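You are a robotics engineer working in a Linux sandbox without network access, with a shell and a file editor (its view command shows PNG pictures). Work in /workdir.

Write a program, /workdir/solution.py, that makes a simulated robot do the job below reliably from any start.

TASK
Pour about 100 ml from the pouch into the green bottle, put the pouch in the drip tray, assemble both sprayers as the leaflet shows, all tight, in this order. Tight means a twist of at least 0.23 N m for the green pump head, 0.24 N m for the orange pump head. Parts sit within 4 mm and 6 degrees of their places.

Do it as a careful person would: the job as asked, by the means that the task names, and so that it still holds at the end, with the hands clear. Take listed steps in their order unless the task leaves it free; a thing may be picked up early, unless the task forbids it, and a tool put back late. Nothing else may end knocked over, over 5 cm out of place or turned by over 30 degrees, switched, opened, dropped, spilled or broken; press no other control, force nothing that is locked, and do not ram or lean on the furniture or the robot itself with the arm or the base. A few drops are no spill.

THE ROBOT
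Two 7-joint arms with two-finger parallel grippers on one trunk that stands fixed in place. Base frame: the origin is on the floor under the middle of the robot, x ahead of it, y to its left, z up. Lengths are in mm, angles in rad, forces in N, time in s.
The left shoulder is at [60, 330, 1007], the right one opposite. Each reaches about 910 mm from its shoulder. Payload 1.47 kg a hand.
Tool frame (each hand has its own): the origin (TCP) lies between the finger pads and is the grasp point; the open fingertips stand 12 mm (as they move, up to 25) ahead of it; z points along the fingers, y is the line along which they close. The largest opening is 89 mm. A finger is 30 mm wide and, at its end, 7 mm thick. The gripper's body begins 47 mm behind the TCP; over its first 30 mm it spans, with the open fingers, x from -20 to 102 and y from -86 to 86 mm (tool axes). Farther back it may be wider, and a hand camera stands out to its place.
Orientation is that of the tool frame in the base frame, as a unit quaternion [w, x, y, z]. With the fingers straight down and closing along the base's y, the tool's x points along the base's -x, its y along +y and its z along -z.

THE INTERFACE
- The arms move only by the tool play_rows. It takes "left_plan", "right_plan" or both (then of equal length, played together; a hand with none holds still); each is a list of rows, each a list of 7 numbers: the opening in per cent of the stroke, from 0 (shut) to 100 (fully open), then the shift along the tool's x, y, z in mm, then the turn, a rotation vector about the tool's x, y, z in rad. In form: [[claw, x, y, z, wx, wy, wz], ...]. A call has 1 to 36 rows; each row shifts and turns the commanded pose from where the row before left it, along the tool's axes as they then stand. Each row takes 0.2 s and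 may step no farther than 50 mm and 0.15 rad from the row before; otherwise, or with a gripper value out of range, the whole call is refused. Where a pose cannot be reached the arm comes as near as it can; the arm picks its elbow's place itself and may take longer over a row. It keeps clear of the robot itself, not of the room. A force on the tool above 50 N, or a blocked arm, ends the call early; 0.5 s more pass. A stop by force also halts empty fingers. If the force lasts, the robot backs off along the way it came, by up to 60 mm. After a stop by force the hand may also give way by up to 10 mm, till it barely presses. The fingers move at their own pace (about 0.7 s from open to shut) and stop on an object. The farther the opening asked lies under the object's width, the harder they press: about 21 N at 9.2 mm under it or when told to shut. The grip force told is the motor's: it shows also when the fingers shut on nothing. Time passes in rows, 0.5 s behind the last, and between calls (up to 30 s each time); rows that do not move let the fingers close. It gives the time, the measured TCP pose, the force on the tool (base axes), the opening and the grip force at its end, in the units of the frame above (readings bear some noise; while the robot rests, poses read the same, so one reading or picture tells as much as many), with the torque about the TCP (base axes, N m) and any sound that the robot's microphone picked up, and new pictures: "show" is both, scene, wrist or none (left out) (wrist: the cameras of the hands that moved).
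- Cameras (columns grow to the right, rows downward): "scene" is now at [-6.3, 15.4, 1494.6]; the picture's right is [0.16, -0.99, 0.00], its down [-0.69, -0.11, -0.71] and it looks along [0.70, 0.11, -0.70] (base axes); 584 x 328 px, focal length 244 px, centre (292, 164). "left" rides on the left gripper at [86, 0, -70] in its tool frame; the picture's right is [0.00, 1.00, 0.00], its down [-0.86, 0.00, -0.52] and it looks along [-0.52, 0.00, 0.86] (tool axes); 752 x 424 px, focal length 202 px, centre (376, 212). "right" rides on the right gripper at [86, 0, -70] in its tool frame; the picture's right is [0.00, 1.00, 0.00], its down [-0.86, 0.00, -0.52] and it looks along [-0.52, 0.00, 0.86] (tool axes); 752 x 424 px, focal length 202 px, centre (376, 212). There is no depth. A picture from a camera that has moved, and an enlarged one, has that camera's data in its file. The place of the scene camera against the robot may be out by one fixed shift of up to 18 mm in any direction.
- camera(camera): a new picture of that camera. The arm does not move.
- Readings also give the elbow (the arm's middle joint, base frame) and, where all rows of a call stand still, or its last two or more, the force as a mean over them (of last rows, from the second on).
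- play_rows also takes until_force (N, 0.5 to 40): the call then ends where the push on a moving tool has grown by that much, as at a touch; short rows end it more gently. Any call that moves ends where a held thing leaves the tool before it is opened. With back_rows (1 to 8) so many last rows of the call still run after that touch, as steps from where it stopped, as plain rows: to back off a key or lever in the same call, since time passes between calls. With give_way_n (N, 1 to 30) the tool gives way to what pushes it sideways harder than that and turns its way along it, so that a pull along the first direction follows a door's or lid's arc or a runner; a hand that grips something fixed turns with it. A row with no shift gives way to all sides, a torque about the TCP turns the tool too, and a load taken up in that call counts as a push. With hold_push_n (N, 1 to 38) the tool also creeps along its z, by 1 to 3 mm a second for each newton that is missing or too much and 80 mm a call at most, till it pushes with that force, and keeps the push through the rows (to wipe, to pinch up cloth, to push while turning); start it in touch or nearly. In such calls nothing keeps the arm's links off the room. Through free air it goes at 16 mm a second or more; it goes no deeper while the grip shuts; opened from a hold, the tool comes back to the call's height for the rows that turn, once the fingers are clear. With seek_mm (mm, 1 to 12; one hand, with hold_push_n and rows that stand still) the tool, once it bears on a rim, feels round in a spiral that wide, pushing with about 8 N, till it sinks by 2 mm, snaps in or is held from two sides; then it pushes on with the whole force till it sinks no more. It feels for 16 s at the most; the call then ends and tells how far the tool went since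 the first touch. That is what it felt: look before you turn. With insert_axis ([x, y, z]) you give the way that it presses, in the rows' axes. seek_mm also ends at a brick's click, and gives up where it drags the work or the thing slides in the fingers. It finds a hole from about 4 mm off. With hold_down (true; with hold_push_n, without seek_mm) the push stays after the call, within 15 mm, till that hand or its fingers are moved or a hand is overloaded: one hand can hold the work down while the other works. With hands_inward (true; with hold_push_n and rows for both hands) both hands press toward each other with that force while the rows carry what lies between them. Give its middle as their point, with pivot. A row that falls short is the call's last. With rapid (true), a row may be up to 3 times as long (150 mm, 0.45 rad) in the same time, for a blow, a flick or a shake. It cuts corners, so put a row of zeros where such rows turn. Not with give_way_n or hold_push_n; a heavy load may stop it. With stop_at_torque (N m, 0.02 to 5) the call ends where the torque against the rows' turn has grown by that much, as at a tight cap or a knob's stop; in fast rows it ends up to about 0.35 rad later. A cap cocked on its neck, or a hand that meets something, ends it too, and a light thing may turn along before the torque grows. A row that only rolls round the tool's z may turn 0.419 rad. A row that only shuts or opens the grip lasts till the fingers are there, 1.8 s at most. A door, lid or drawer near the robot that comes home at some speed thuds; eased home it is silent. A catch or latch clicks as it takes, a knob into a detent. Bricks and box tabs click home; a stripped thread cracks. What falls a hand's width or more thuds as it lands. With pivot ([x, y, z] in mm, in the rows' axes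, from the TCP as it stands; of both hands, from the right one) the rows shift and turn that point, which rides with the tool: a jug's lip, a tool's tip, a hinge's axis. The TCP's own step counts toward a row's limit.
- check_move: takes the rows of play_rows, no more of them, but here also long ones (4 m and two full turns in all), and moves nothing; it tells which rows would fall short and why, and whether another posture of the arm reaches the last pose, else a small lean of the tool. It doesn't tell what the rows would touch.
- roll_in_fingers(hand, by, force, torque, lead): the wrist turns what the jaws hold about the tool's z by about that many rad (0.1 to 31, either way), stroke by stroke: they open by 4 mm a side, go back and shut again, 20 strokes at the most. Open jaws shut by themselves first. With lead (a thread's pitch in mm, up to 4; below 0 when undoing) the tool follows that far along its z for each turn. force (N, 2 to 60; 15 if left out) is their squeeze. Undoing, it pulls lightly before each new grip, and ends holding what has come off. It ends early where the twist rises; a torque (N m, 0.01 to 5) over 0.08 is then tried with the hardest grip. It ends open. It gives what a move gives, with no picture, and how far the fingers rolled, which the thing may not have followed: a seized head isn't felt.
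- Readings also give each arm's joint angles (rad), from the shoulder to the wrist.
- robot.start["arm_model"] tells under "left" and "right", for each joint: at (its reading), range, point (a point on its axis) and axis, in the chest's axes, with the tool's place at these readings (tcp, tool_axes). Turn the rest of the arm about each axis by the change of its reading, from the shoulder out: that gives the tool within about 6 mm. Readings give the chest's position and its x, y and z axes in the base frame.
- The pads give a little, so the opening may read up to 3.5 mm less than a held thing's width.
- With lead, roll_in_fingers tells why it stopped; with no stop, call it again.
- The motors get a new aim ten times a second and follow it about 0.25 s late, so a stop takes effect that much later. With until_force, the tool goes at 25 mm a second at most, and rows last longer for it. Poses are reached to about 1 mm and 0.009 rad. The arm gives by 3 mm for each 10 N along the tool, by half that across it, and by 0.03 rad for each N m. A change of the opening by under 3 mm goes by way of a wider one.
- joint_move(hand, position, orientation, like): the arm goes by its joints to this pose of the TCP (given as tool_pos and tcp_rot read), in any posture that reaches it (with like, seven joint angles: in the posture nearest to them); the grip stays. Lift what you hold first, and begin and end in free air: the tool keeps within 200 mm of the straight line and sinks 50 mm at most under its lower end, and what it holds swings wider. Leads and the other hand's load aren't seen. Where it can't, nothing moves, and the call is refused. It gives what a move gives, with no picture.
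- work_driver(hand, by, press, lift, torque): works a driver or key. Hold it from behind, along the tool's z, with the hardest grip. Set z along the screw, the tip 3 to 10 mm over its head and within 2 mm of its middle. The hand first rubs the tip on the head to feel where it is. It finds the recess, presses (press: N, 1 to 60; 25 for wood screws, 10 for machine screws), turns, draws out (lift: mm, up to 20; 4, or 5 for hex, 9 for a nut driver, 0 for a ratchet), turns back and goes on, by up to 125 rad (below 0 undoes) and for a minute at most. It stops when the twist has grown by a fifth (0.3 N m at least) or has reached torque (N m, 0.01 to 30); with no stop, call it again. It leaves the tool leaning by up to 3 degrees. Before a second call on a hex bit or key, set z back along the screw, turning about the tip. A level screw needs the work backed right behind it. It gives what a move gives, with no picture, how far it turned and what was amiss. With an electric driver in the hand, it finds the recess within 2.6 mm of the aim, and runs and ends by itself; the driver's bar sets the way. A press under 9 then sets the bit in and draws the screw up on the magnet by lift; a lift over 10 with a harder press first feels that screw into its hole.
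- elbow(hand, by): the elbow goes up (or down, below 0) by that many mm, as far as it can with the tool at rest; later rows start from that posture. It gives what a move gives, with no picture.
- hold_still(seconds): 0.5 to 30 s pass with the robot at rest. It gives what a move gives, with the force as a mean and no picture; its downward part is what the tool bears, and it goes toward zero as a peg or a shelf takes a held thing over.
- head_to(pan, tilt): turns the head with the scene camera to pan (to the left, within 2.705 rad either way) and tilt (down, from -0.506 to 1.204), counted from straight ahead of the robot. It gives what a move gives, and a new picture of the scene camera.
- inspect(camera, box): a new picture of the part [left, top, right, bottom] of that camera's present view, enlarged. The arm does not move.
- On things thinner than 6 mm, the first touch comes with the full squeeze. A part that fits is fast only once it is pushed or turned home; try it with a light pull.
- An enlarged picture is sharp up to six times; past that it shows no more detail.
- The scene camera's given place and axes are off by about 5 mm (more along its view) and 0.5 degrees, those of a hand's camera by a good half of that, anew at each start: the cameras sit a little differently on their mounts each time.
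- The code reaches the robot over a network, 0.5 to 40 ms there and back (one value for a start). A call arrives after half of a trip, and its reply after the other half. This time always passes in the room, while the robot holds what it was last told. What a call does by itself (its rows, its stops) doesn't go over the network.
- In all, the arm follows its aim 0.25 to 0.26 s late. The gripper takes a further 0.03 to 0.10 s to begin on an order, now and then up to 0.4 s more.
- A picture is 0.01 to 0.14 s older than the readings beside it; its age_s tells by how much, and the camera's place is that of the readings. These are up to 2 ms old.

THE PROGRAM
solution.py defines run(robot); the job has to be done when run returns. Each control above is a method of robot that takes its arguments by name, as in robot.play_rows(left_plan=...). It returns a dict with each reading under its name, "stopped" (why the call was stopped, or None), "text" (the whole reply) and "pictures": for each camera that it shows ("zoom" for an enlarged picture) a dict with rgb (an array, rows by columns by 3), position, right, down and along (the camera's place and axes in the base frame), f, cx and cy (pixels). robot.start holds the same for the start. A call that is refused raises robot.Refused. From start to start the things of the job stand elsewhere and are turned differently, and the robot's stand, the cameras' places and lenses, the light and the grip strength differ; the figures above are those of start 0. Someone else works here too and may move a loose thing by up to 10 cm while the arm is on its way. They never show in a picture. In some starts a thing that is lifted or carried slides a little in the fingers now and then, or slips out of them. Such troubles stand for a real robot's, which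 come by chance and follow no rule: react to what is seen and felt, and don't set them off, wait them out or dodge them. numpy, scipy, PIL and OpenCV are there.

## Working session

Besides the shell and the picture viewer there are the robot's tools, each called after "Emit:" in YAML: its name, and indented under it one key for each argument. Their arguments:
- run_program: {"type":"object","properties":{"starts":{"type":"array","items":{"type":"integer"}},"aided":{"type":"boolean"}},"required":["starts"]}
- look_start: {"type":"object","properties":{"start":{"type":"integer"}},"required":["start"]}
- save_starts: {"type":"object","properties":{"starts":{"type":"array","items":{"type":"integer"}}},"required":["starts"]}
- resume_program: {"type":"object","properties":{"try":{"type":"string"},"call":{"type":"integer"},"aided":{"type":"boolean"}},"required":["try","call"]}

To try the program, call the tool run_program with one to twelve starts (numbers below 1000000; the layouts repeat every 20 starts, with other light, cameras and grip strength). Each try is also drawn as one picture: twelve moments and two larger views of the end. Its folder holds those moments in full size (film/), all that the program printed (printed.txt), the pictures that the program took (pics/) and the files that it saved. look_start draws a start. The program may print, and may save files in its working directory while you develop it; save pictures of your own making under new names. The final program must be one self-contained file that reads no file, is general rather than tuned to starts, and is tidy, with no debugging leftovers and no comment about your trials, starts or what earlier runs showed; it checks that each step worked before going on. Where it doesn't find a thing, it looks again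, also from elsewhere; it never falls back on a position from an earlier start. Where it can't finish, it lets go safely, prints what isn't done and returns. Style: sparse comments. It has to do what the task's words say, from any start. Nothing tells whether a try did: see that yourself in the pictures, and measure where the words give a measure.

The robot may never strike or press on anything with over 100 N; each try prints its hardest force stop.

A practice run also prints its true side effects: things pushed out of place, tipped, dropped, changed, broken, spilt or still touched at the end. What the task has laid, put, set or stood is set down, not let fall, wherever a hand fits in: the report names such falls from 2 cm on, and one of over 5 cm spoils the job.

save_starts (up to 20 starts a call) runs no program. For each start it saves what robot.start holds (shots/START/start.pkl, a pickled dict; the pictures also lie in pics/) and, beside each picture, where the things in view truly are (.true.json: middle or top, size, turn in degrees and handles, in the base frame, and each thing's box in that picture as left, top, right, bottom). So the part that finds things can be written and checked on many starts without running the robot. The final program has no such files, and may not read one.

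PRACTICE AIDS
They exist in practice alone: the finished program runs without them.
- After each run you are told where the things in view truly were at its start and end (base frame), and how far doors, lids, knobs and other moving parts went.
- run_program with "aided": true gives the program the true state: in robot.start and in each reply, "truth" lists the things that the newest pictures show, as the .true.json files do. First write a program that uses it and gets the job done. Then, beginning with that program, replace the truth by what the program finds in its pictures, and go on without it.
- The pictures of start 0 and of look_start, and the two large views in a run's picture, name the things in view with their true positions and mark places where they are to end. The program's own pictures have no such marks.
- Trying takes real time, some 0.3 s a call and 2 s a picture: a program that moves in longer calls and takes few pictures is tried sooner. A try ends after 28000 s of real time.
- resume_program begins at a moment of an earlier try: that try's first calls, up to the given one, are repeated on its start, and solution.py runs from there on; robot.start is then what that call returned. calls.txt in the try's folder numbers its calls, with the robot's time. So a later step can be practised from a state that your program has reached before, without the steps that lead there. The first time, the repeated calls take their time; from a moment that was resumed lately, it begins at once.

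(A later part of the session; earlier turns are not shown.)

```bash
cd /workdir/dev; cat src/60_cell.py
```

```text
# ---------------------------------------------------------------- looking

COLOURS = ("green", "orange")
STATIONS = np.array([  # x, y, bearing and dip of the left camera's looks; the right one mirrors them
    (680, 520, 45, 55), (680, 500, 0, 85), (620, 500, -40, 45), (680, 400, -60, 55), (680, 380, -20, 85),
    (680, 240, 0, 85), (680, 200, 0, 55), (680, 100, 0, 85), (680, -60, -80, 60), (620, -200, -20, 55)])
FOUND = 0.4
NUDGE = np.diag([1, 1, 1, 6000, 6000, 6000])


def viewpoints(point, distances, bearings, dips, roll=0.0):
    """Tool poses from which the hand's camera sees the point clear of the fingers."""
    distance, way, dip = np.array(list(itertools.product(distances, rad(bearings), rad(dips)))).T
    sight = heading(way) * np.cos(dip)[:, None] - np.outer(np.sin(dip), Z)
    eye = pose(point - distance[:, None] * sight, axes(sight, heading(way - np.pi / 2)))
    return eye @ turn(roll * Z) @ turn(-0.38 * X) @ inv(LENS)


def layer(top):
    return block([460, -900, TABLE], [1000, 900, top])


class Cell:
    """The robot, and what it knows of the things on the table."""

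    def __init__(self, robot):
        self.robot = robot
        self.hands = left, right = [Hand(self, name, robot.start) for name in ("left", "right")]
        left.other, right.other = right, left
        self.things = [Thing(kind) for kind in ("mat", "stand", "tray", "pouch", "holder")]
        self.mat, self.stand, self.tray, self.pouch, self.holder = self.things
        self.parts = {(kind, colour): Thing(kind, colour) for kind in (
            "tube", "bottle", "head", "hood", "trigger", "nozzle") for colour in COLOURS}
        self.things += self.parts.values()
        self.unseen, self.sounds, self.missed = [layer(1010)], "", []

    def call(self, control, **arguments):
        reply = getattr(self.robot, control)(**arguments)
        self.sounds += " ".join(line for line in reply["text"].splitlines() if "heard" in line)
        for hand in self.hands:
            hand.read(reply)
        for hand in self.hands:
            if hand.load and hand.width < hand.grip.width / 3:
                lost, hand.load = hand.load, None
                raise Slipped(f"the {lost} slipped out of the fingers")
        return reply

    def wait(self, seconds=0.5):
        self.call("hold_still", seconds=seconds)

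    def park(self):
        for hand in sorted(self.hands, key=lambda hand: -hand.T[2, 3]):
            hand.park()

    def carrier(self, thing):
        return next((hand for hand in self.hands if hand.load is thing), None)

    def loose(self):
        return [t for t in self.things if t.patches and not (t.parent or t.riders or self.carrier(t))]

    def screens(self, *but):
        but = [self.mat, self.tray, *(piece for thing in but for piece in thing.pieces)]
        return solids_of(thing for thing in self.things if thing not in but)

    def ground(self, point):
        if self.holder.riders and (np.abs(apply(inv(self.holder.T), point) - 100 * Z) < [120, 42, 62]).all():
            return MAT + 38
        return MAT if (np.abs(apply(inv(self.mat.T), point)[:2]) < [170, 440]).all() else TABLE

    def photo(self, hand, points=None, box=(0, 0, 1, 1)):
        """A picture zoomed in on the points, or else on a box given in shares of the whole view."""
        self.wait()
        if not hand.grip and norm(hand.force) > 6:
            raise Trouble(f"the {hand.name} hand touches something")
        if points is not None:
            shares = hand.frame(hand.T, np.vstack([points + 25 * v for v in (X, Y, Z, -X, -Y, -Z)]))
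            half = np.clip(np.ptp(shares, axis=0).max(), 1 / 6, 1) / 2
            middle = np.clip((shares.min(0) + shares.max(0)) / 2, half, 1 - half)
            box = np.append(middle - half, middle + half)
        box = (box * np.tile(hand.pixels, 2)).tolist()
        picture = self.robot.inspect(camera=hand.name, box=box)["pictures"]["zoom"]
        fingers = [solid.moved(hand.T) for solid in hand_solids(hand.width)[:4]]
        return View(picture, hand, fingers + hand.other.solids())

    def tour(self, scatter):
        views = []
        for hand in self.hands:
            if hand.load:
                continue
            for x, y, way, dip in STATIONS + scatter * CHANCE.normal(size=STATIONS.shape) * [50, 70, 20, 8]:
                eyes = viewpoints(np.array([x, y * hand.side, MAT]), (520, 480, 570),
                                  [way * hand.side], (dip, dip - 10, dip + 10))
                with contextlib.suppress(NoWay):
                    hand.begin(eyes[:, None], Space(hand), hand.balls(), 2.0 * np.arange(len(eyes)))
                    views.append(self.photo(hand, box=(0.222, 0, 0.778, 0.556)))
            hand.park()
        return views

    def first_sight(self, views):
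        calibrate(views, self.hands)
        bare = FLOOR_PLAN[28:115:5, 150:350:5].reshape(-1, 3) + MAT * Z
        for hand in self.hands:
            hand.grey = np.nanmedian(np.vstack([v.sample(v.rgb, bare) for v in views if v.hand is hand]), 0)
        T, quality = find_mat(views)
        if quality < 0.5:
            raise Trouble("the mat is not to be seen")
        self.mat.T = T

    def locate(self, thing, views, lost, least):
        screens = self.screens(*lost)
        places = [spot for spot in spots(thing, views, 38) if self.ground(spot) > MAT][:3] + [*spots(thing, views)]
        free = (spot for spot in places if all(s.distance(spot) > 6 for s in screens))
        best = least
        for count, spot in enumerate(itertools.islice(free, 20)):
            T, quality, _ = recognise(thing, spot, views, screens, self.ground(spot))
            if quality > best:
                thing.T, best = T, quality
            if count >= 3 and best > 0.52:
                break
        if best > least:
            lost.remove(thing)

    def survey(self):
        """Look over the whole table, from ever new places, until all loose things are found."""
        self.park()
        self.unseen, views = [layer(1010)], []
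        tubes = [self.parts["tube", colour] for colour in COLOURS]
        for attempt in range(4):
            views += self.tour(scatter=attempt > 0 or self.mat.T is not None)
            if self.mat.T is None:
                self.first_sight(views)
            lost = self.loose()
            for thing in self.loose():
                for shape in [thing.kind] + ["fallen tube"] * (thing in tubes and self.stand.T is not None):
                    if thing in lost:
                        thing.look_like(SHAPES[shape])
                        self.locate(thing, views, lost, FOUND + 0.04 - 0.05 * attempt)
                if thing in tubes and all(tube.shape.perch and tube not in lost and not tube.parent for tube in tubes):
                    a, b = (at(tube.T) * (X + Y) for tube in tubes)
                    self.stand.T = upright((a + b) / 2 + MAT * Z, bearing(b - a))
            if not self.tray.riders:
                self.tray.T, quality = find_tray(views, self.screens(*lost))
                lost += [self.tray] * (quality < 0.3)
            if not lost:
                self.unseen = []
                return
        raise Trouble("could not find the " + ", the ".join(map(str, lost)))

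    def clutter(self, eyes, thing, arm):
        """How badly, from each eye, the thing is hidden or runs together with others of its colour."""
        points = CHANCE.choice(apply(thing.T, thing.outline), 24)
        alike = solids_of(other for other in self.things if other not in (*thing.pieces, thing.parent, self.holder)
                          and thing.patches[0][0] in [hue for hue, _ in other.patches])
        merged = blocked(eyes, 3 * points - 2 * eyes, alike).any(1)
        hue, pale = thing.patches[-1]
        if hue == "white" and not self.carrier(thing):
            sight = apply(thing.T, pale[::3]) - eyes
            behind = eyes + sight * (TABLE - eyes[..., 2:]) / np.minimum(sight[..., 2:], -1)
            bright = solids_of(other for other in self.things if other.kind in ("tray", "pouch", "bottle", "head")
                               and other not in (thing, thing.parent))
            merged |= ((np.abs(behind[..., 0] - 710) > 235) | blocked(eyes, behind, bright)).any(1)
        return 12 * blocked(eyes, points, self.screens(thing) + arm).mean(1) + 5 * merged

    def closeups(self, hand, *things):
        """Pictures of the things, each from a side that hasn't been seen yet."""
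        points = np.vstack([apply(thing.T, thing.outline) for thing in things])
        centre = (points.min(0) + points.max(0)) / 2
        eyes = viewpoints(centre + np.ptp(points[:, 2]) / 6 * Z, (230, 310, 420, 560),
                          np.arange(-150, 151, 25), (12, 25, 38, 52, 70))
        places = at(eyes @ LENS)
        sides = unit(places - centre)
        bias = norm(places - centre) / 60 + 4 * np.abs(sides[:, 2] - 0.55)
        bias += 10 * (np.abs(hand.frame(eyes, points) - 0.5).max((1, 2)) > 0.47)
        bias += sum(self.clutter(places[:, None], thing, hand.other.solids()) for thing in things)
        for _ in range(6):
            space = Space(hand)
            space.wide.append(layer(MAT + 45))
            best = hand.begin(eyes[:, None], space, hand.balls(), bias, enough=12, least=15)
            bias = bias + 16 * np.maximum(np.abs(sides @ sides[best] + 0.1) - 0.6, 0)
            yield self.photo(hand, points)

    def study(self, thing):
        """Find out exactly how a loose thing stands or lies."""
        spot = apply(thing.T, thing.patches[0][1].mean(0))
        hand = self.hands[int(spot[1] < 0)]
        hand.other.park()
        thing.views = []
        for view in self.closeups(hand, thing):
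            thing.views.append(view)
            if len(thing.views) >= 3:
                T, quality, lead = recognise(thing, spot, thing.views, self.screens(thing), self.ground(spot))
                if quality < 0.15 or quality > FOUND and lead > 0.04:
                    break
        if quality < 0.3:
            raise Trouble(f"the {thing} is not where it was")
        thing.T = T

    def refine(self, thing, views, stiffness, slack=8, moves=np.eye(4)[None], least=0.25):
        """Correct the thing's pose if the views show it about there, and tell whether they do.

        It may also have made one of the moves, of which the first is the likeliest.
        """
        poses, quality = align(thing, moves @ thing.T, views, np.geomspace(slack, 3, 8), self.screens(thing), stiffness)
        quality[1:] -= 0.12
        if quality.max() > least:
            thing.move(poses[quality.argmax()])
        return quality.max() > least

    def restudy(self, hand, thing):
        """Measure again where a seated thing is."""
        thing.views, turns = [], about(at(thing.T), np.outer(rad(np.arange(0, 360, 20)), Z))
        for least, view in zip(np.linspace(0.6, 0.3, 6), self.closeups(hand, thing)):
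            thing.views.append(view)
            if len(thing.views) >= 2 and self.refine(thing, thing.views, RESTING, 12, turns, least):
                return
        raise Trouble(f"the {thing} is not where it was")

    def confirm(self, hand, thing):
        """Have a last look, just before a grasp, whether things are still in their places."""
        view = self.photo(hand)
        for other in self.loose():
            if other.kind != "tube" and self.missed.count(other) < 2 and is_gone(other, view, self.screens(other)):
                self.missed.append(other)
                raise Trouble(f"the {other} has been moved")
        if thing.kind == "tube":  # white doesn't show in the hand's shadow
            return
        closer = self.photo(hand, apply(thing.T, thing.outline))
        for view in itertools.islice(itertools.chain([closer], self.closeups(hand.other, thing)), 3):
            if align(thing, thing.T[None], [view], (4, 3), self.screens(thing), 5 * NUDGE)[1][0] > 0.3:
                self.refine(thing, thing.views + [view], RESTING if lean(thing.T) < 0.02 else NUDGE, 4)
                return
        raise Trouble(f"the {thing} has been moved")

    def examine(self, hand, *others):
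        """See with both cameras how the load sits in the fingers. Gives views that also show the others."""
        thing, R = hand.load, np.kron(np.eye(2), hand.T[:3, :3])
        pinched = R @ (NUDGE * [0.3, 30, 0.3, 100, 0.15, 100]) @ R.T
        stiffness, least = (NUDGE / 20, 0.55) if thing is self.pouch else (pinched, 0.2)
        swings = about(apply(hand.T, 12 * Z), np.outer(rad([0, 15, -15, 30, -30, 45, -45]), hand.T[:3, 1]))
        views = [self.photo(hand, apply(thing.T, thing.outline))]
        for view in self.closeups(hand.other, thing, *others):
            views.append(view)
            if len(views) >= 3 and self.refine(thing, views, stiffness, 24, swings, least):
                hand.hold = inv(hand.T) @ thing.T
                return views[1:]
        raise Trouble(f"the {thing} is not to be seen in the fingers")
```

```bash
cd /workdir/dev; cat src/70_grips.py
```

```text
# ---------------------------------------------------------------- handling

DOWN = np.diag([1.0, -1.0, -1.0])


class Grip:
    """The tool's pose in a thing's frame. Only a grip that `fits` leaves the thing free to be used."""

    def __init__(self, T, width, bias=0.0, fits=False, spare=16, leeway=4, entry=None):
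        self.T, self.width, self.bias, self.fits, self.leeway = T, width, bias, fits, leeway
        self.opening = min(width + spare, STROKE)
        self.entry = backed(T, 45) if entry is None else entry

    def strokes(self, poses, moves):
        """Key poses to go in on a thing at each of the poses and then to move it."""
        return legs(poses @ self.entry, *(move @ poses @ self.T for move in (np.eye(4), *moves)))


def pinch(point, width, yaw, tilt, bite, floor=-np.inf, fallen=0):
    """The tool pose whose fingertips, or their lower corners, reach just past a point."""
    R = rot(rad(yaw) * Z) @ rot(-rad(fallen + tilt) * Y) @ DOWN
    aside = np.clip(np.sin(rad(2 * tilt)) / 0.7, -1, 1) * max(15 - bite, 0)
    T = pose(point + aside * R[:, 0] - (tip(width) - bite) * R[:, 2], R)
    lowest = apply(T, [[-15, 0, tip(width)], [15, 0, tip(width)]])[:, 2].min()
    return shifted(T, max(floor - lowest, 0) * Z)


def pinches(point, width, yaws, tilts, bite, floor=-np.inf, **options):
    return [Grip(pinch(point, width, yaw, tilt, bite, floor), width, abs(tilt) / 60 + width / 30, **options)
            for yaw in yaws for tilt in sorted({*tilts, *np.negative(tilts)})]


def rescues(point, width, yaws, falls, bite):
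    return [Grip(pinch(point, width, yaw, tilt, bite, fallen=fallen), width, abs(tilt) / 25 + width / 30)
            for yaw in yaws for fallen in falls for tilt in (0, 25, -25)]


def pouch_grip(x, z, tilt, roll, width, bias, fits):
    T = pose([x, 0, z], rot(-rad(tilt) * Y) @ DOWN @ rot(rad(roll) * Z))
    return Grip(T, width, bias, fits, spare=50, leeway=9, entry=backed(T, 75))


def holder_grip(x, yaw, tilt):
    T = pinch([x, 0, 20], 22, yaw, tilt, 10)
    return Grip(T, 18, abs(tilt - 30) / 30, True, spare=22, entry=shifted(T, 50 * Z))


ACROSS, ALONG = (0, 180), (90, 270)
GRIPS = {
    "pouch": [pouch_grip(-30, 91, 85, 0, 43, 0, True), pouch_grip(-30, 110, 70, 180, 40, 0.3, True),
              pouch_grip(-38, 105, 55, 180, 36, 1, True), pouch_grip(-52, 110, 38, 180, 32, 4, True)]
    + [pouch_grip(x, z, tilt, roll, width, 2, False) for roll in (0, 180)
       for x, z, tilt, width in ((-10, 212, 0, 18), (-45, 205, 20, 15), (22, 200, -25, 18))],
    "holder": [holder_grip(x, yaw, tilt) for x in (-109, 109) for yaw in ALONG for tilt in (25, 35, 45)],
    "bottle": pinches([0, 0, 140], 33.6, [0], (0, 20, 40, 55), 8, 132, fits=True, spare=20),
    "tube": pinches([0, 0, 150], 13, [0], (0, 20, 35), 5, 145.5, fits=True),
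    "head": pinches([0, 0, 44], 16, ACROSS, [0], 9, fits=True) + pinches([0, 0, 44], 16, ACROSS, (25, 50), 9, 26)
    + pinches([10, 0, 43], 64, ALONG, (0, 30, 55), 5),
    "trigger": pinches([-30, 0, 6], 19, [180], [0], 3, fits=True) + pinches([-21, 0, 6], 19, ACROSS, (20, 40), 3)
    + pinches([-11, 0, 6], 19, ACROSS, [0], 3) + pinches([0, 0, 6], 63, ALONG, (0, 25, 45), 3),
    "nozzle": pinches([0, 0, 10], 18, [0], [0], 4, fits=True) + pinches([0, 0, 18], 18, [0], [90], 5, fits=True)
    + pinches([0, 0, 8], 18, [0], (20, 40), 4)
    + [Grip(pinch([x * side, 0, z], 18, 0, tilt * side, 15), 18, 2)
       for x, z, tilt in ((-9, -6, 135), (-14, 18, 45)) for side in (-1, 1)],
    "hood": pinches([0, 0, 14], 23, ACROSS, (0, 20), 4, fits=True)
    + pinches([0, 0, 13], 23, ACROSS, [40], 5) + pinches([0, 0, 9], 60, ALONG, (0, 25, 45), 4),
}
RESCUES = {  # grips for a thing that has fallen over, from which the other hand can take it
    "bottle": rescues([0, 0, 60], 52, [0], (90, -90), 8),
    "tube": rescues([0, 0, 95], 6, [0], (85, -85), 5),
    "head": rescues([0, 0, 11], 42, ALONG, (111, -111), 8) + rescues([0, 0, 11], 42, ACROSS, (90, -90), 8),
    "trigger": rescues([8, 0, 3], 13, ACROSS, [180], 4) + rescues([0, 0, 6], 63, ALONG, (90, -90), 4),
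    "hood": rescues([0, 0, 3], 23, ACROSS, [180], 3) + rescues([0, 0, 9], 60, ALONG, (90, -90, 180), 5),
}
BODY_GRIPS = [Grip(pinch([0, 0, 86], 52, 0, tilt, 12), 52, spare=28) for tilt in (84, -57)]
HOODED_GRIPS = pinches([-2, 0, 47], 23, ACROSS, [0], 6)
HEAD_GRIPS = [Grip(pinch([-6, 0, 44], 16, 180, tilt, 9, 26), 16, abs(tilt) / 40) for tilt in (0, -20, -40)]
NIPS = {  # a part's width, and points at which it can be pinched when it lies in an awkward place
    "head": (16, [(-16, 0, 44), (0, 0, 44), (18, 0, 44)]),
    "hood": (23, [(-22, 0, 12), (-15, 0, 17), (0, 0, 18), (15, 0, 18), (24, 0, 17)]),
    "trigger": (16, [(-26, 0, 6), (-17, 0, 6), (22, 0, 6)]),
    "nozzle": (18, [(0, 0, 9)]),
}
ROLLING_NIPS = {"bottle": (52, np.outer([25, 60, 95], Z)), "tube": (6, np.outer([20, 50, 80, 105], Z)),
                "head": (42, [11 * Z]), "nozzle": (18, [8 * Z])}


def options(hands, grips):
    return list(itertools.product(hands, grips))


def grips_for(thing):
    return GRIPS[thing.kind] + RESCUES.get(thing.kind, []) * bool(lean(thing.T) > 0.7)


def lifting(thing):
    return [pose(Z * (152 if thing.shape.perch else 45))]


class Use:
    """Ways (rows of a thing's key poses) that would do a job, with a bias for each hand and way.

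    `helper` may give the pose that the other hand has to take with each way.
    """

    def __init__(self, cell, thing, ways, bias=0.0, near=(), skip=(), any_grip=False, lets_go=True):
        self.ways, self.near, self.skip = ways, near, [thing, *skip]
        self.any_grip, self.lets_go, self.helper = any_grip, lets_go, None
        balls = thing.shape.balls
        room = clearance(apply(between(ways, 20, 0.3), balls[:, :3]), balls[:, 3],
                         FURNITURE + cell.screens(*near, *self.skip)).min(1)
        self.bias = {hand: bias + np.where(room > 3, 1 - room / ROOMY, np.inf) for hand in cell.hands}

    def task(self, hand, grip, held, alone):
        strokes, balls, bias = self.ways @ held, hand_balls(grip.opening), self.bias[hand]
        if self.helper is not None:
            room = clearance(apply(inv(self.helper) @ strokes[:, -1], balls[:, :3]), balls[:, 3], hand_solids(30))
            bias = np.where((room > 3) & (strokes[:, -1, 2, 2] > -0.3), bias, np.inf)
        if self.lets_go:
            strokes = np.concatenate([strokes, strokes[:, -1:] @ inv(grip.T) @ grip.entry], 1)
        return strokes, Space(hand, self.near, self.skip, alone), balls, bias

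    def costs(self, hand, grip):
        if not (grip.fits or self.any_grip):
            return np.full(len(self.ways), np.inf)
        return hand.rate(*self.task(hand, grip, grip.T, True), enough=3, least=4)[0]

    def begin(self, hand):
        """Carry the load to the start of the best way, and give that way."""
        hand.other.park()
        best = hand.begin(*self.task(hand, hand.grip, inv(hand.hold), False), least=0)
        hand.exit = hand.aim
        return self.ways[best]


def lowering(poses, height=45):
    return legs(shifted(poses, height * Z), shifted(poses, 6 * Z))


class Handler(Cell):
    """Picks things up and sets them down."""

    setbacks = 0

    def whim(self, count):
        """Some chance in the choices after a setback, so as not to try the same again."""
        return CHANCE.uniform(0, 2, count) * self.setbacks

    def reach(self, hand, grip, thing, poses, moves, near=(), alone=True):
        """Cost of gripping the thing at each of the poses and moving it."""
        strokes = grip.strokes((poses[:, None] @ thing.shape.spins).reshape(-1, 4, 4), moves)
        bias = np.where(strokes[:, 1, 2, 2] < 0, grip.bias, np.inf)
        space = Space(hand, near, thing.family(), alone)
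        costs = hand.rate(strokes, space, hand_balls(grip.opening), bias, enough=np.inf)[0]
        return costs.reshape(len(poses), -1).min(1)

    def holds(self, thing):
        """The cost of each hand and grip that can pick the thing up."""
        costs = {choice: self.reach(*choice, thing, thing.T[None], lifting(thing))[0]
                 for choice in options(self.hands, grips_for(thing))}
        return {choice: cost for choice, cost in costs.items() if np.isfinite(cost)}

    def nips(self, thing):
        """Likewise for the best grips that are off centre or askew."""
        rolls = thing.kind in ROLLING_NIPS and abs(thing.T[2, 2]) < 0.7
        if not rolls and thing.kind not in NIPS:
            return {}
        width, points = (ROLLING_NIPS if rolls else NIPS)[thing.kind]
        up = thing.T[2, :3] if lean(thing.T) > 0.7 else Z
        point, edge, yaw, roll, tilt = map(np.array, zip(*itertools.product(
            points, (-9, 0, 9), rad(range(0, 360, 15)), rad([-10, 0, 10]), rad(range(-70, 71, 10)))))
        T = (pose(point, axes(up, Z if rolls else X)) @ upright(0 * Z, yaw) @ turn(np.outer(roll, X))
             @ turn(np.outer(tilt, Y)) @ pose(np.outer(edge, X) + (tip(width) - 4) * Z, DOWN))
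        askew = np.abs(np.sin(yaw)) * (rolls or not thing.shape.is_round)
        bias = np.where(askew < 0.55, 4 * askew, np.inf) + 9 * np.abs(roll)
        bias += (np.abs(edge) + np.abs(point[:, 0])) / 25 + self.whim(len(T))
        strokes, found = Grip(T, width).strokes(thing.T, lifting(thing)), {}
        for hand in self.hands:
            costs = hand.rate(strokes, Space(hand, alone=True), hand_balls(width + 32), bias, 20, 2.5)[0]
            if np.isfinite(costs.min()):
                found[hand, Grip(T[costs.argmin()], width + 6, spare=26, leeway=13)] = costs.min()
        return found

    def seize(self, hand, grip, thing, moves=(), near=()):
        hand.jaws(grip.opening)
        poses = thing.T @ thing.shape.spins
        thing.T = poses[hand.begin(grip.strokes(poses, moves), Space(hand, near, thing.family()),
                                   hand.balls(), enough=np.inf, least=1)]
        if not thing.parent and not self.carrier(thing):
            self.confirm(hand, thing)
            hand.other.park()
        hand.clasp(thing, grip)

    def hold_on(self, choices, thing, moves=(), near=(), alone=False):
        """Grip a seated thing with the best of these hands and grips."""
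        costs = [self.reach(*choice, thing, thing.T[None], moves, near, alone)[0] for choice in choices]
        hand, grip = choices[np.argmin(costs)]
        if alone:
            hand.other.park()
        self.seize(hand, grip, thing, moves, near)
        return hand

    def pick(self, hand, grip, thing):
        if hand.load is not thing:
            hand.other.park()
            self.seize(hand, grip, thing, lifting(thing))
            hand.load, hand.origin, hand.exit = thing, thing.T, lifting(thing)[0] @ hand.aim
            hand.withdraw()

    def offer(self, hand, use, *others):
        """Carry the load to the start of a way and examine it. Choose anew if it has swung in the fingers."""
        for _ in range(3):
            way, before = use.begin(hand), hand.hold
            views = [] if hand.load.kind == "tube" else self.examine(hand, *others)  # a tube is as white as the walls
            if norm(twist(before, hand.hold)) < 0.12:
                break
        for other in others:
            if not (views and self.refine(other, views, RESTING + NUDGE, least=0.35)):
                self.restudy(hand.other, other)
        return way

    def set_down(self, hand, use):
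        thing = hand.load
        above, goal = self.offer(hand, use) if thing.kind in ("pouch", "bottle") else use.begin(hand)
        goal = shifted(goal, -6 * Z)
        hand.other.park()
        hand.settle(above @ inv(hand.hold))
        if not hand.feel(at(goal) - at(above) - 12 * Z, 2.5, step=2.5) or thing.T[2, 3] > goal[2, 3] + 12:
            raise Trouble(f"the {thing} does not come to rest where it should")
        hand.load, thing.T = None, goal
        hand.let_go()

    def free_spots(self, thing, home, avoid=()):
        """Roomy places on the mat, those near home first."""
        grid = apply(self.mat.T, np.mgrid[-130:131:15, -400:401:20, 14:15].reshape(3, -1).T)
        grid = grid[grid[:, 0] > grid[:, 0].min() + (25 if thing is self.pouch else -1)]
        room = np.min([solid.distance(grid) - (35 if solid.extent()[2] > 35 else 0)
                       for solid in [*self.screens(thing), *self.tray.solids(), *avoid]], 0)
        far = np.min([norm((grid - hand.link.shoulder)[:, :2]) for hand in self.hands], 0)
        score = np.minimum(room, 70) - norm(grid[:, :2] - home) / 5 - np.maximum(far - 660, 0)
        score[room < 25] = -np.inf
        while np.isfinite(score.max()):
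            spot = grid[score.argmax()]
            score[norm(grid - spot) < 45] = -np.inf
            yield spot

    def standing(self, thing, places):
        """The use of standing the thing upright in one of the first of these places."""
        poses = [thing.resting(attitudes((0 * X, 12)), spot, MAT) for spot in itertools.islice(places, 8)]
        if not poses:
            raise Trouble(f"there is no room for the {thing}")
        return Use(self, thing, lowering(np.vstack(poses)), np.repeat(np.arange(len(poses)), 12), any_grip=True)

    def stepping_stone(self, thing, holds, worth):
        """With which of the holds the thing should be set down, and how, to get a better one."""
        choices = list(dict.fromkeys([*holds, *options(self.hands, grips_for(thing))]))
        now, later = np.array([(holds.get(choice, np.inf), worth(choice)) for choice in choices]).T
        orientations = thing.shape.stances
        if thing.wet or lean(thing.T) < 0.7 and thing.kind != "nozzle":
            orientations = orientations[orientations[:, 2, 2] > 0.9]
        plans = []
        for spot in itertools.islice(self.free_spots(thing, [590, 0]), 10):
            poses = thing.resting(orientations, spot, MAT)
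            get, put = (np.array([self.reach(*choice, thing, shifted(poses, z * Z), lifting(thing))
                                  for choice in choices]) for z in (0, 6))
            get += 8 * (poses[:, 2, 2] < 0.9) + Use(self, thing, lowering(poses)).bias[self.hands[0]]
            onward = (get + later[:, None]).min(0)
            onward = np.minimum(onward, 15 + (get + (put + onward).min(1)[:, None]).min(0))
            total = now[:, None] + put + onward
            i, j = np.unravel_index(total.argmin(), total.shape)
            plans.append((total[i, j], i, poses[j]))
            if total[i, j] < 12 + 6 * len(plans):
                break
        cost, i, T = min(plans, key=lambda plan: plan[0], default=(np.inf, 0, None))
        if np.isinf(cost):
            raise Trouble(f"no hand can get hold of the {thing}")
        return choices[i], Use(self, thing, lowering(T @ thing.shape.spins), any_grip=True)

    def handing(self, thing, hand, grip, worth):
        """The cost of passing the thing on from this grip, the other hand's grip, and where they meet."""
        side = hand.side
        y, z, way, dip, roll = np.array(list(itertools.product(
            (-200, 0, 200), (930, 1070), rad([60, 90, 120]) * side, rad([0, 25, 50]), rad(range(0, 360, 30))))).T
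        tools = (upright(np.c_[0 * y + 570, y, z], way) @ turn(np.outer(np.pi / 2 + dip, Y)) @ upright(0 * Z, roll))
        takers = sorted((g for g in GRIPS[thing.kind] if g.T[2, 2] < -0.9),
                        key=lambda g: min(worth((hand.other, g)), 12) + 9 * g.bias)
        for taker, spun in itertools.product(takers, thing.shape.spins[::3]):
            balls, poses = hand_balls(taker.opening), tools @ inv(spun @ taker.T)
            room = min(clearance(apply(inv(grip.T) @ spun @ taker.T, balls[:, :3]), balls[:, 3], hand_solids(width))
                       for width in (grip.width, grip.opening))
            if room < 2.5:
                continue
            facing = -side * (poses @ grip.T)[:, 1, 2]
            bias = np.where(facing > 0.45, z / 100 + np.abs(y) / 200 - 9 + self.whim(len(y)), np.inf)
            for arm, held, T in ((hand, grip, poses), (hand.other, taker, poses @ spun)):
                bias = arm.rate(held.strokes(T, ()), Space(arm, skip=[thing], alone=True), hand_balls(held.opening),
                                bias, 60, 15)[0]
            if np.isfinite(bias.min()):
                return bias.min(), taker, Use(self, thing, poses[[bias.argmin()], None], any_grip=True)
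        return np.inf, None, None

    def pass_on(self, hand, grip, meeting):
        thing, taker = hand.load, hand.other
        self.offer(hand, meeting)
        self.seize(taker, grip, thing)
        taker.load, taker.origin, taker.exit, hand.load = thing, hand.origin, None, None
        hand.let_go()

    def take(self, thing, use, then=None):
        """Get the thing into a hand with a grip that suits the use, and if possible the next one."""
        @functools.cache
        def worth(choice):
            if choice[1] in RESCUES.get(thing.kind, ()):
                return 5 + self.handing(thing, *choice, worth)[0]
            return use.costs(*choice).min() + (min(then.costs(*choice).min(), 7) if then else 0)

        for _ in range(5):
            hand = self.carrier(thing)
            if not hand:
                self.study(thing)
            holds = {(hand, hand.grip): 0} if hand else self.holds(thing) or self.nips(thing)
            costs = [cost + worth(choice) for choice, cost in holds.items()] + self.whim(len(holds))
            if np.isfinite(costs).any():
                hand, grip = list(holds)[costs.argmin()]
                self.pick(hand, grip, thing)
                if grip not in RESCUES.get(thing.kind, ()):
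                    return hand
                self.pass_on(hand, *self.handing(thing, hand, grip, worth)[1:])
                continue
            best = min(map(worth, options(self.hands, GRIPS[thing.kind])))
            if thing.shape.perch or not holds or np.isinf(best):
                break
            (hand, grip), stone = self.stepping_stone(thing, holds, worth)
            self.pick(hand, grip, thing)
            self.set_down(hand, stone)
        raise Trouble(f"no hand can bring the {thing} to its place")

    def bring(self, thing, use):
        self.set_down(self.take(thing, use), use)

    def put_aside(self, thing, reserved):
        home = [600, np.copysign(270, thing.T[1, 3])]
        self.bring(thing, self.standing(thing, self.free_spots(thing, home, reserved)))

    def gather(self, reserved):
        """Fetch the parts that would be hard to get at once this space is filled."""
        for thing in self.loose():
            if thing.kind in NIPS:
                self.unseen = reserved
                stranded = not self.holds(thing)
                self.unseen = []
                if stranded and (self.holds(thing) or self.nips(thing)):
                    self.put_aside(thing, reserved)
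```

```bash
cd /workdir/dev; cat src/20_models.py src/35_fit.py
```

```text
# ---------------------------------------------------------------- the things

TABLE, MAT = 740.0, 749.0


def beads(a, b, radius):
    """Rows of x, y, z, radius for a string of balls from a to b."""
    count = int(np.ceil(norm(np.subtract(a, b)) / radius)) + 1
    return np.linspace([*a, radius], [*b, radius], count)


def post(radius, low, high):
    return rod(low * Z, high * Z, radius)


def rings(*profile, x=0.0):
    """Points on circles round an upright axis, given as radius and height."""
    return np.vstack([radius * heading(rad(np.arange(0, 360, 15))) + [x, 0, z] for radius, z in profile])


def mirrored(*points):
    return np.vstack([points, np.multiply(points, [1, -1, 1])]).astype(float)


def prism(half_width, *profile):
    return mirrored(*[(x, half_width, z) for x, z in profile])


def attitudes(*ways):
    """Orientations from pairs of a rotation vector in degrees and a count of bearings."""
    return np.vstack([turn(np.outer(np.arange(count) * 2 * np.pi / count, Z)) @ turn(rad(tipped))
                      for tipped, count in ways])


class Shape:
    """Solids stand for a thing at rest, balls for it when carried, patches for how it looks.

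    A patch is a colour ("own" is the thing's) and points that span it. The first patch
    shows about `span` mm wide, at one of the `heights` over the table. The thing rests in one
    of its `stances`, `perch` mm over the ground. Its outline may be `rough` by so many mm,
    and a share of it is `vivid` enough to be seen.
    """

    def __init__(self, solids, balls=(), patches=(), stances=None, span=None, heights=None,
                 is_round=False, perch=0, rough=0.4, vivid=1.0):
        self.solids, self.patches = solids, patches
        self.balls = np.vstack([np.zeros((0, 4)), *balls])
        self.stances, self.span, self.heights = stances, span, heights
        self.perch, self.rough, self.vivid = perch, rough, vivid
        self.spins = attitudes((0 * X, 12 if is_round else 1))
        self.is_round = is_round

    def alike(self, A, B):
        """Whether the thing is turned about the same way at these poses."""
        return (A * B)[..., :3, [2] if self.is_round else [0, 2]].sum(-2).min(-1) > 0.8


ANY_SIDE = attitudes((0 * X, 8), (90 * X, 6), (-90 * X, 6), (180 * X, 6))
SHAPES = {
    "holder": Shape(
        [block([-120, -42, 0], [120, 42, 38])],
        [beads([-103, y, 19], [103, y, 19], 19) for y in (-25, 25)],
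        [("green", rings((35, 38.3), x=-75)), ("orange", rings((35, 38.3), x=75))],
        attitudes((0 * X, 24)), (60, 80), [45]),
    "pouch": Shape(
        [block([-52, -28, 0], [52, 28, 125]), block([-60, -20, 125], [60, 20, 190]),
         block([-63, -10, 190], [63, 10, 251])],
        [beads([x, 0, 26], [x * 1.2, 0, 170], 26) for x in (-28, 0, 28)]
        + [beads([-50, 0, z], [50, 0, z], 14) for z in (208, 237)],
        [("purple", mirrored((-54, 0, 0), (54, 0, 0), (-59, 0, 130), (59, 0, 130), (-62, 0, 251),
                             (15, 0, 251), (61, 0, 230), (0, 28, 0), (-32, 22, 0), (32, 22, 0),
                             (0, 28, 100), (-30, 22, 100), (30, 22, 100), (0, 20, 160)))],
        attitudes((0 * X, 12)), (120, 400), [130], rough=2.0, vivid=0.72),
    "bottle": Shape(
        [post(26, 0, 122), post(17, 122, 150)],
        [beads([0, 0, 26], [0, 0, 104], 26), beads([0, 0, 133], [0, 0, 133], 17)]
        + [beads([x, -13, 8], [x, 13, 8], 8) for x in (-13, 13)],
        [("own", rings((26.2, 52), (26.2, 102)))],
        attitudes((0 * X, 1), (90 * X, 5)), (42, 85), [85, 40], is_round=True, vivid=0.9),
    "tube": Shape(
        [post(3.5, 0, 140), post(16.5, 139, 144), post(6.5, 144, 156)],
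        [beads([0, 0, 4], [0, 0, 130], 4)],
        [("white", rings((16.5, 141), (16.5, 143), (6.5, 156)))],
        attitudes((0 * X, 1)), (26, 44), [175], is_round=True, perch=21),
    "fallen tube": Shape(
        [post(3.5, 0, 125), post(16.5, 125, 144), post(6.5, 144, 156)],
        [beads([0, 0, 4], [0, 0, 125], 3), beads([0, 0, 141], [0, 0, 141], 15)],
        [("white", rings((3, 0), (3, 1), (16.5, 142), (6.5, 156)))],
        attitudes((84.5 * X, 16)), (110, 175), [18], is_round=True),
    "head": Shape(
        [post(21, 0, 22), post(9, 22, 34), block([-22, -8, 32], [24, 8, 52]),
         block([24, -6, 36], [42, 6, 48])],
        [beads([x, -9, 9], [x, 9, 9], 9) for x in (-9, 9)] + [beads([-14, 0, 42], [34, 0, 42], 9)],
        [("own", rings((21, 0), (21, 20), (19.5, 22))),
         ("white", np.vstack([prism(8, (-22, 34), (-22, 52), (24, 34), (24, 52)),
                              prism(6, (34, 37), (34, 49)), prism(3, (42, 40), (42, 46)),
                              rings((8, 24))[::3]]))],
        attitudes((0 * X, 8), (111 * X, 8), (-111 * X, 8), (-90 * Y, 8)), (30, 56), [22], vivid=0.85),
    "hood": Shape(
        [block([-30.5, -11.5, 0], [30.5, 11.5, 25])],
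        [beads([-20, 0, 12], [20, 0, 12], 11.5)],
        [("own", prism(11.5, (-30.2, 0), (-27.9, 9.7), (-20.8, 19.1), (-16.5, 21.1), (-10, 23.5),
                       (8, 24.5), (17.8, 23.4), (30.1, 22), (30.1, 6.2), (19.5, 0)))],
        ANY_SIDE, (38, 76), [20]),
    "trigger": Shape(
        [block([-31.5, -9.5, 0], [-10.7, 9.5, 10]), block([-10.7, -6.5, 0], [31.5, 6.5, 14])],
        [beads([-27, y, 5], [-15, y, 5], 5) for y in (-4.5, 4.5)] + [beads([-8, 0, 6], [26, 0, 10], 6)],
        [("own", np.vstack([prism(9.5, (-31.5, 0), (-31.5, 10), (-11, 0), (-11, 10)),
                            prism(6.5, (10.5, 0), (22.5, 4), (31.3, 11.5), (29.3, 13.6))]))],
        ANY_SIDE, (38, 76), [12]),
    "nozzle": Shape(
        [post(9, 0, 17)], [beads([0, 0, 8.5], [0, 0, 8.5], 8.5)],
        [("own", rings((8.9, 0), (8.9, 14), (5.75, 17)))],
        attitudes((0 * X, 1), (180 * X, 1), (90 * X, 8)), (12, 30), [14], is_round=True),
    "tray": Shape([block([-90, -47.5, 0], [90, 47.5, 12])]),
    "stand": Shape([block([-48, -32, 0], [48, 32, 159])]),
    "mat": Shape([block([-170, -440, 0], [170, 440, 9])]),
}


class Thing:
    """Something on the table or in a hand. What is seated on it rides along."""

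    def __init__(self, kind, colour=None):
        self.kind, self.colour, self.T = kind, colour, None
        self.parent, self.riders, self.views, self.pieces = None, [], [], [self]
        self.wet = kind == "pouch"
        self.look_like(SHAPES[kind])

    def look_like(self, shape):
        self.shape = shape
        self.patches = [(self.colour if hue == "own" else hue, points) for hue, points in shape.patches]
        self.outline = np.vstack([points for _, points in self.patches] or [rings((100, 8))])

    def __str__(self):
        return f"{self.colour} {self.kind}" if self.colour else self.kind

    def family(self):
        return [self] + [thing for rider in self.riders for thing in rider.family()]

    def move(self, T):
        for rider in self.riders:
            rider.move(T @ inv(self.T) @ rider.T)
        self.T = T

    def seat_on(self, parent):
        self.parent = parent
        parent.riders.append(self)

    def merge(self, part):
        """Take on a part of the same colour, which from now on is seen as one with it."""
        part.seat_on(self)
        self.pieces.append(part)
        self.widen(apply(inv(self.T) @ part.T, part.outline))

    def widen(self, points):
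        self.outline = np.vstack([self.patches[0][1], points])
        self.patches = [(self.colour, self.outline)]

    def resting(self, orientations, spot, ground):
        """Its poses on the ground, with the first patch over the spot."""
        poses = pose(spot) @ orientations @ pose(-self.patches[0][1].mean(0))
        poses[..., 2, 3] += ground - self.footing(poses)
        return poses

    def footing(self, poses):
        """The height of the ground that would bear it at each pose."""
        return apply(poses, np.vstack([0 * Z, self.outline]))[..., 2].min(-1) - self.shape.perch

    def middle(self):
        return apply(self.T, self.outline.mean(0))

    def solids(self):
        return [] if self.T is None else [solid.moved(self.T) for solid in self.shape.solids]


def solids_of(things):
    return [solid for thing in things for solid in thing.solids()]


# ---------------------------------------------------------------- fitting shapes to pictures

def contacts(thing, poses, view, slack, screens):
    """Compare the outline of the thing, at each of the poses, with the blobs inside it.

    For each patch and compass direction this gives the outermost point, the direction in space,
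    how many mm the blobs reach beyond that point, and how uncertain that is (inf if hidden).
    """
    T, rows, out = view.T, np.arange(len(poses))[:, None], []
    for hue, points in thing.patches:
        P = apply(poses, points)
        pixels = view.project(P)
        reach = pixels @ COMPASS.T
        outer = reach.argmax(1)
        scale = np.abs((P[rows, outer] - at(T)) @ T[:3, 2]) / view.f
        blobs = view.blobs(hue)
        inside = (blobs < (reach.max(1) + (slack + 2 * thing.shape.rough) / scale + 1)[:, None]).all(-1)
        seen = np.where(inside[..., None], blobs, -1e4).max(1, initial=-1e4)
        shown = view.frames(pixels)
        if thing.kind == "bottle":  # only the near side of the label shows its colour
            outward = unit(points * (X + Y)) @ np.swapaxes(poses[:, :3, :3], 1, 2)
            facing = dot(outward, unit(at(T) - P))
            shown &= (facing > -0.14) & (facing.max(1, keepdims=True) > 0.45)
        P, shown = P[rows, outer], shown[rows, outer]
        if screens is not None:
            shown &= ~blocked(at(T), P, screens + view.screens)
        across = COMPASS @ T[:3, :2].T
        sight = unit(P - at(T))
        across = unit(across - T[:3, 2] * (dot(sight, across) / (sight @ T[:3, 2]))[..., None])
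        blur = thing.shape.rough + scale * (1 + view.f / 1500)
        out.append((P, across, (seen - reach.max(1)) * scale, np.where(shown, blur, np.inf)))
    return out


def align(thing, poses, views, slacks, screens=None, stiffness=np.eye(6) * 1e-3):
    """Refine each of the poses. Also gives the share of the outline that fits, and how much was seen.

    The stiffness weighs shifts (mm) and turns (rad) away from the given poses.
    """
    centre = thing.outline.mean(0)
    moved = np.zeros((len(poses), 6, 1))
    for slack in slacks:
        found = [c for view in views for c in contacts(thing, poses, view, slack, screens)]
        P, across, miss, blur = (np.concatenate(column, 1) for column in zip(*found))
        middle = apply(poses, centre)
        J = np.concatenate([across, np.cross(P - middle[:, None], across)], -1)
        weight = 1 / (1 + (miss / (blur + 0.4 * slack - 0.7)) ** 2) ** 2 / blur ** 2
        weighted = np.swapaxes(J * weight[..., None], 1, 2)
        step = np.linalg.solve(weighted @ J + stiffness + np.diag([0.01] * 3 + [10] * 3),
                               weighted @ miss[..., None] - stiffness @ moved)
        moved += step
        poses = pose(step[:, :3, 0]) @ about(middle, step[:, 3:, 0]) @ poses
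    shown = np.isfinite(blur)
    fitting = shown / (1 + ((miss - (J @ step)[..., 0]) / blur) ** 2)
    fitting, shown = np.reshape([fitting, shown], (2, len(poses), len(views), -1, len(COMPASS))).sum((2, 4))
    return poses, (fitting / (thing.shape.vivid * shown + 4)).mean(1)


RESTING = np.diag([0, 0, 1e5, 1e9, 1e9, 0])


def recognise(thing, spot, views, screens, ground):
    """The best pose of the thing with its first patch near this spot, how well it fits,
    and by how much it beats the best pose that is turned quite differently."""
    views = [view for view in views if view.frames(view.project(spot))] or views
    shape = thing.shape
    poses = thing.resting(shape.stances, spot, ground)
    slacks = max(shape.span[1] / 5, 20) * np.array([1, 0.8, 0.6, 0.4, 0.25])
    poses, quality = align(thing, poses, views, slacks, stiffness=RESTING)
    poses = poses[np.argsort(-quality)]
    distinct = ~np.tril(shape.alike(poses[:, None], poses), -1).any(1)
    level, resting = align(thing, poses[distinct][:5], views, (6, 3, 3), screens, RESTING)
    loose, tilted = align(thing, level, views, (*slacks, *np.geomspace(slacks[-1], 3, 3), 3), screens)
    poses, quality = np.vstack([level, loose]), np.append(resting, tilted - 0.09)
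    quality -= 0.02 * np.maximum(np.abs(thing.footing(poses) - max(ground, MAT)) - 13, 0)
    quality -= 0.03 * (lean(poses) > 0.7)
    T = poses[quality.argmax()]
    lead = quality.max() - quality[~shape.alike(poses, T)].max(initial=0)
    if shape.is_round and abs(T[2, 2]) < 0.7:
        T = neck_first(T, views) if thing.kind == "bottle" else T
        T = pose(at(T), axes(T[:3, 2], Z))
    return T, quality.max(), lead


def is_gone(thing, view, screens):
    """Whether the view plainly shows the thing's place without it."""
    hue, points = thing.patches[0]
    points, eye = apply(thing.T, points), at(view.T)
    pixels, sight = view.project(points), eye - thing.middle()
    if not view.frames(pixels).all() or norm(sight) > 400 or thing.kind == "bottle" and unit(sight)[2] > 0.75:
        return False
    if blocked(eye, points, [s.moved(np.eye(4), 4) for s in screens + view.screens]).any():
        return False
    inside = cv2.fillConvexPoly(np.zeros(view.size[::-1], np.uint8), cv2.convexHull(pixels.astype(np.int32)), 1)
    return view.mask(hue)[inside > 0].mean() < 0.05


def neck_first(T, views):
    """The label doesn't tell which way a bottle lies, but its foot is broad and bright."""
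    flipped = T @ about(77 * Z, np.pi * T[2, :3])
    side = unit(np.cross(T[:3, 2], Z))

    def blue(T):
        points = apply(T, np.outer(range(6, 18, 2), Z))[:, None] + np.outer([-22, -20, 20, 22], side)
        return np.array([view.sample(view.rgb[..., 2], points) for view in views])

    return T if np.nansum(blue(T) - blue(flipped)) > 0 else flipped


CELL = 3
FLOOR_PLAN = [475, -750, 0] + CELL * np.moveaxis(np.mgrid[:160, :500, :1][..., 0], 0, -1)


def votes(views, hue, height, screens=()):
    """For each cell of the floor plan at this height: 1 if all views show the colour, -1 if none."""
    grid = FLOOR_PLAN + height * Z
    seen = np.array([view.sample(view.mask(hue), grid) for view in views])
    for view, values in zip(views, seen):
        shown = np.isfinite(values)
        values[shown] += np.where(blocked(at(view.T), grid[shown], screens), np.nan, 0)
    return 2 * np.nansum(seen, 0) / (np.isfinite(seen).sum(0) + 0.01) - 1


def rectangle(score, size, yaws, height):
    """The pose at which a rectangle covers the highest mean score of the floor plan, and that mean."""
    fits = []
    for yaw in yaws:
        spin = cv2.getRotationMatrix2D((250, 80), -yaw, 1) + [[0, 0, 20], [0, 0, 190]]
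        means = cv2.boxFilter(cv2.warpAffine(score.astype(np.float32), spin, (540, 540), borderValue=-1),
                              -1, (size[1] // CELL | 1, size[0] // CELL | 1))
        _, top, _, where = cv2.minMaxLoc(cv2.GaussianBlur(means, (0, 0), 1.5))
        fits.append((top, yaw, *cv2.invertAffineTransform(spin) @ [*where, 1]))
    top, yaw, column, row = max(fits)
    return upright(FLOOR_PLAN[0, 0] + [CELL * row, CELL * column, height], rad(yaw)), top


def find_mat(views):
    bare = ndimage.binary_fill_holes(votes(views, "wood", MAT) < 0)
    return rectangle(2.0 * bare - 1, (340, 880), np.arange(-12, 12.1, 0.4), TABLE)


def find_tray(views, screens):
    white = np.clip(2 * votes(views, "white", MAT + 9, screens) + 0.6, -1, 1)
    return rectangle(white, (180, 95), np.arange(0, 180, 2.0), MAT)


def spots(thing, views, lift=0):
    """Places at which several views show a blob like the thing's first patch."""
    half, (narrow, wide) = len(COMPASS) // 2, thing.shape.span
    places = [np.zeros((0, 3))]
    for view in views:
        blobs = view.blobs(thing.patches[0][0])
        rays, eye = view.rays(blobs @ COMPASS / half), at(view.T)
        for height in thing.shape.heights:
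            way = (TABLE + lift + height - eye[2]) / rays[:, 2]
            span = (blobs[:, :half] + blobs[:, half:]).max(1) * way * (rays @ view.T[:3, 2]) / view.f
            places.append((eye + way[:, None] * rays)[(span > narrow) & (span < wide)])
    places = np.vstack(places)
    places = places[(np.abs(places[:, :2] - [700, 0]) < [250, 800]).all(1)]
    while len(places) > 1:
        close = norm(places[:, None] - places) < 6 + narrow / 3
        group = close[close.sum(1).argmax()]
        if group.sum() < 2:
            break
        yield np.median(places[group], 0)
        places = places[~group]
```

```bash
sleep 200; cd /tmp; for n in 1 10 6 17 18 0 2 3 4 5; do [ -f mockall$n.txt ] && uniq -c mockall$n.txt | cut -c6-200; done
```

```text
 1    UNSOUND right ['go', 'withdraw', 'let_go', 'swivel'] [0.01, 0.39, 0.51, 1.5, -0.2, 1.3, -2.99]
 1 == 1: calls 997 t 1810 pics 251 uns 1 cpu 36 green bottle>[560  30] pouch>[800 300] green bottle>[620 350] orange nozzle>[ 560 -230] holder>[605 -20] green head>[560 150]
 1 == 10: calls 1087 t 1998 pics 265 uns 0 cpu 47 orange hood>[ 605 -200] green bottle>[680 220] pouch>[589  81] pouch>[800 250] green head>[ 560 -300] holder>[605 -20] green trigger>[ 561 -419] 
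 2 Setback: no hand can get hold of the green nozzle.
 1 == 6: calls 1018 t 1860 pics 258 uns 0 cpu 48 orange trigger>[ 575 -244] pouch>[589 -42] pouch>[789 215] green hood>[635 297] holder>[605  20] green trigger>[ 576 -342] green nozzle>[567 224]
 1 == 17: calls 1031 t 1873 pics 258 uns 0 cpu 49 pouch>[619 150] pouch>[800 200] green bottle>[695 330] green head>[605 270] holder>[605  40] orange trigger>[ 636 -210] green head>[ 575 -150] or
 4 Setback: the left arm has no room or reach.
 1 == 18: calls 1085 t 1967 pics 273 uns 0 cpu 41 pouch>[589  -9] pouch>[802 198] green head>[605 350] holder>[590  20] green trigger>[711 350] HIGH:nozzle green nozzle>[ 560 -260] orange trigger
 1 == 0: calls 947 t 1711 pics 240 uns 0 cpu 37 pouch>[800 300] orange head>[ 560 -270] holder>[575  40] green hood>[590 370] green trigger>[ 679 -111] orange trigger>[ 680 -109]
 1 Setback: the right arm finds no way.
 1 == 2: calls 970 t 1760 pics 242 uns 0 cpu 70 orange hood>[ 590 -267] pouch>[807 203] green trigger>[696 333] orange trigger>[ 574 -428] holder>[575 -60] green head>[665 -67] HIGH:trigger
 2 Setback: the left arm has no room or reach.
 1    UNSOUND right ['go', 'withdraw', 'let_go', 'swivel'] [0.01, 0.39, 0.51, 1.5, -0.2, 1.31, -2.99]
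 1 == 3: calls 972 t 1754 pics 247 uns 1 cpu 44 pouch>[815 302] orange head>[665 253] orange nozzle>[ 575 -267] holder>[605 -20] orange trigger>[695 412] orange head>[ 695 -127] green trigger>[69
```

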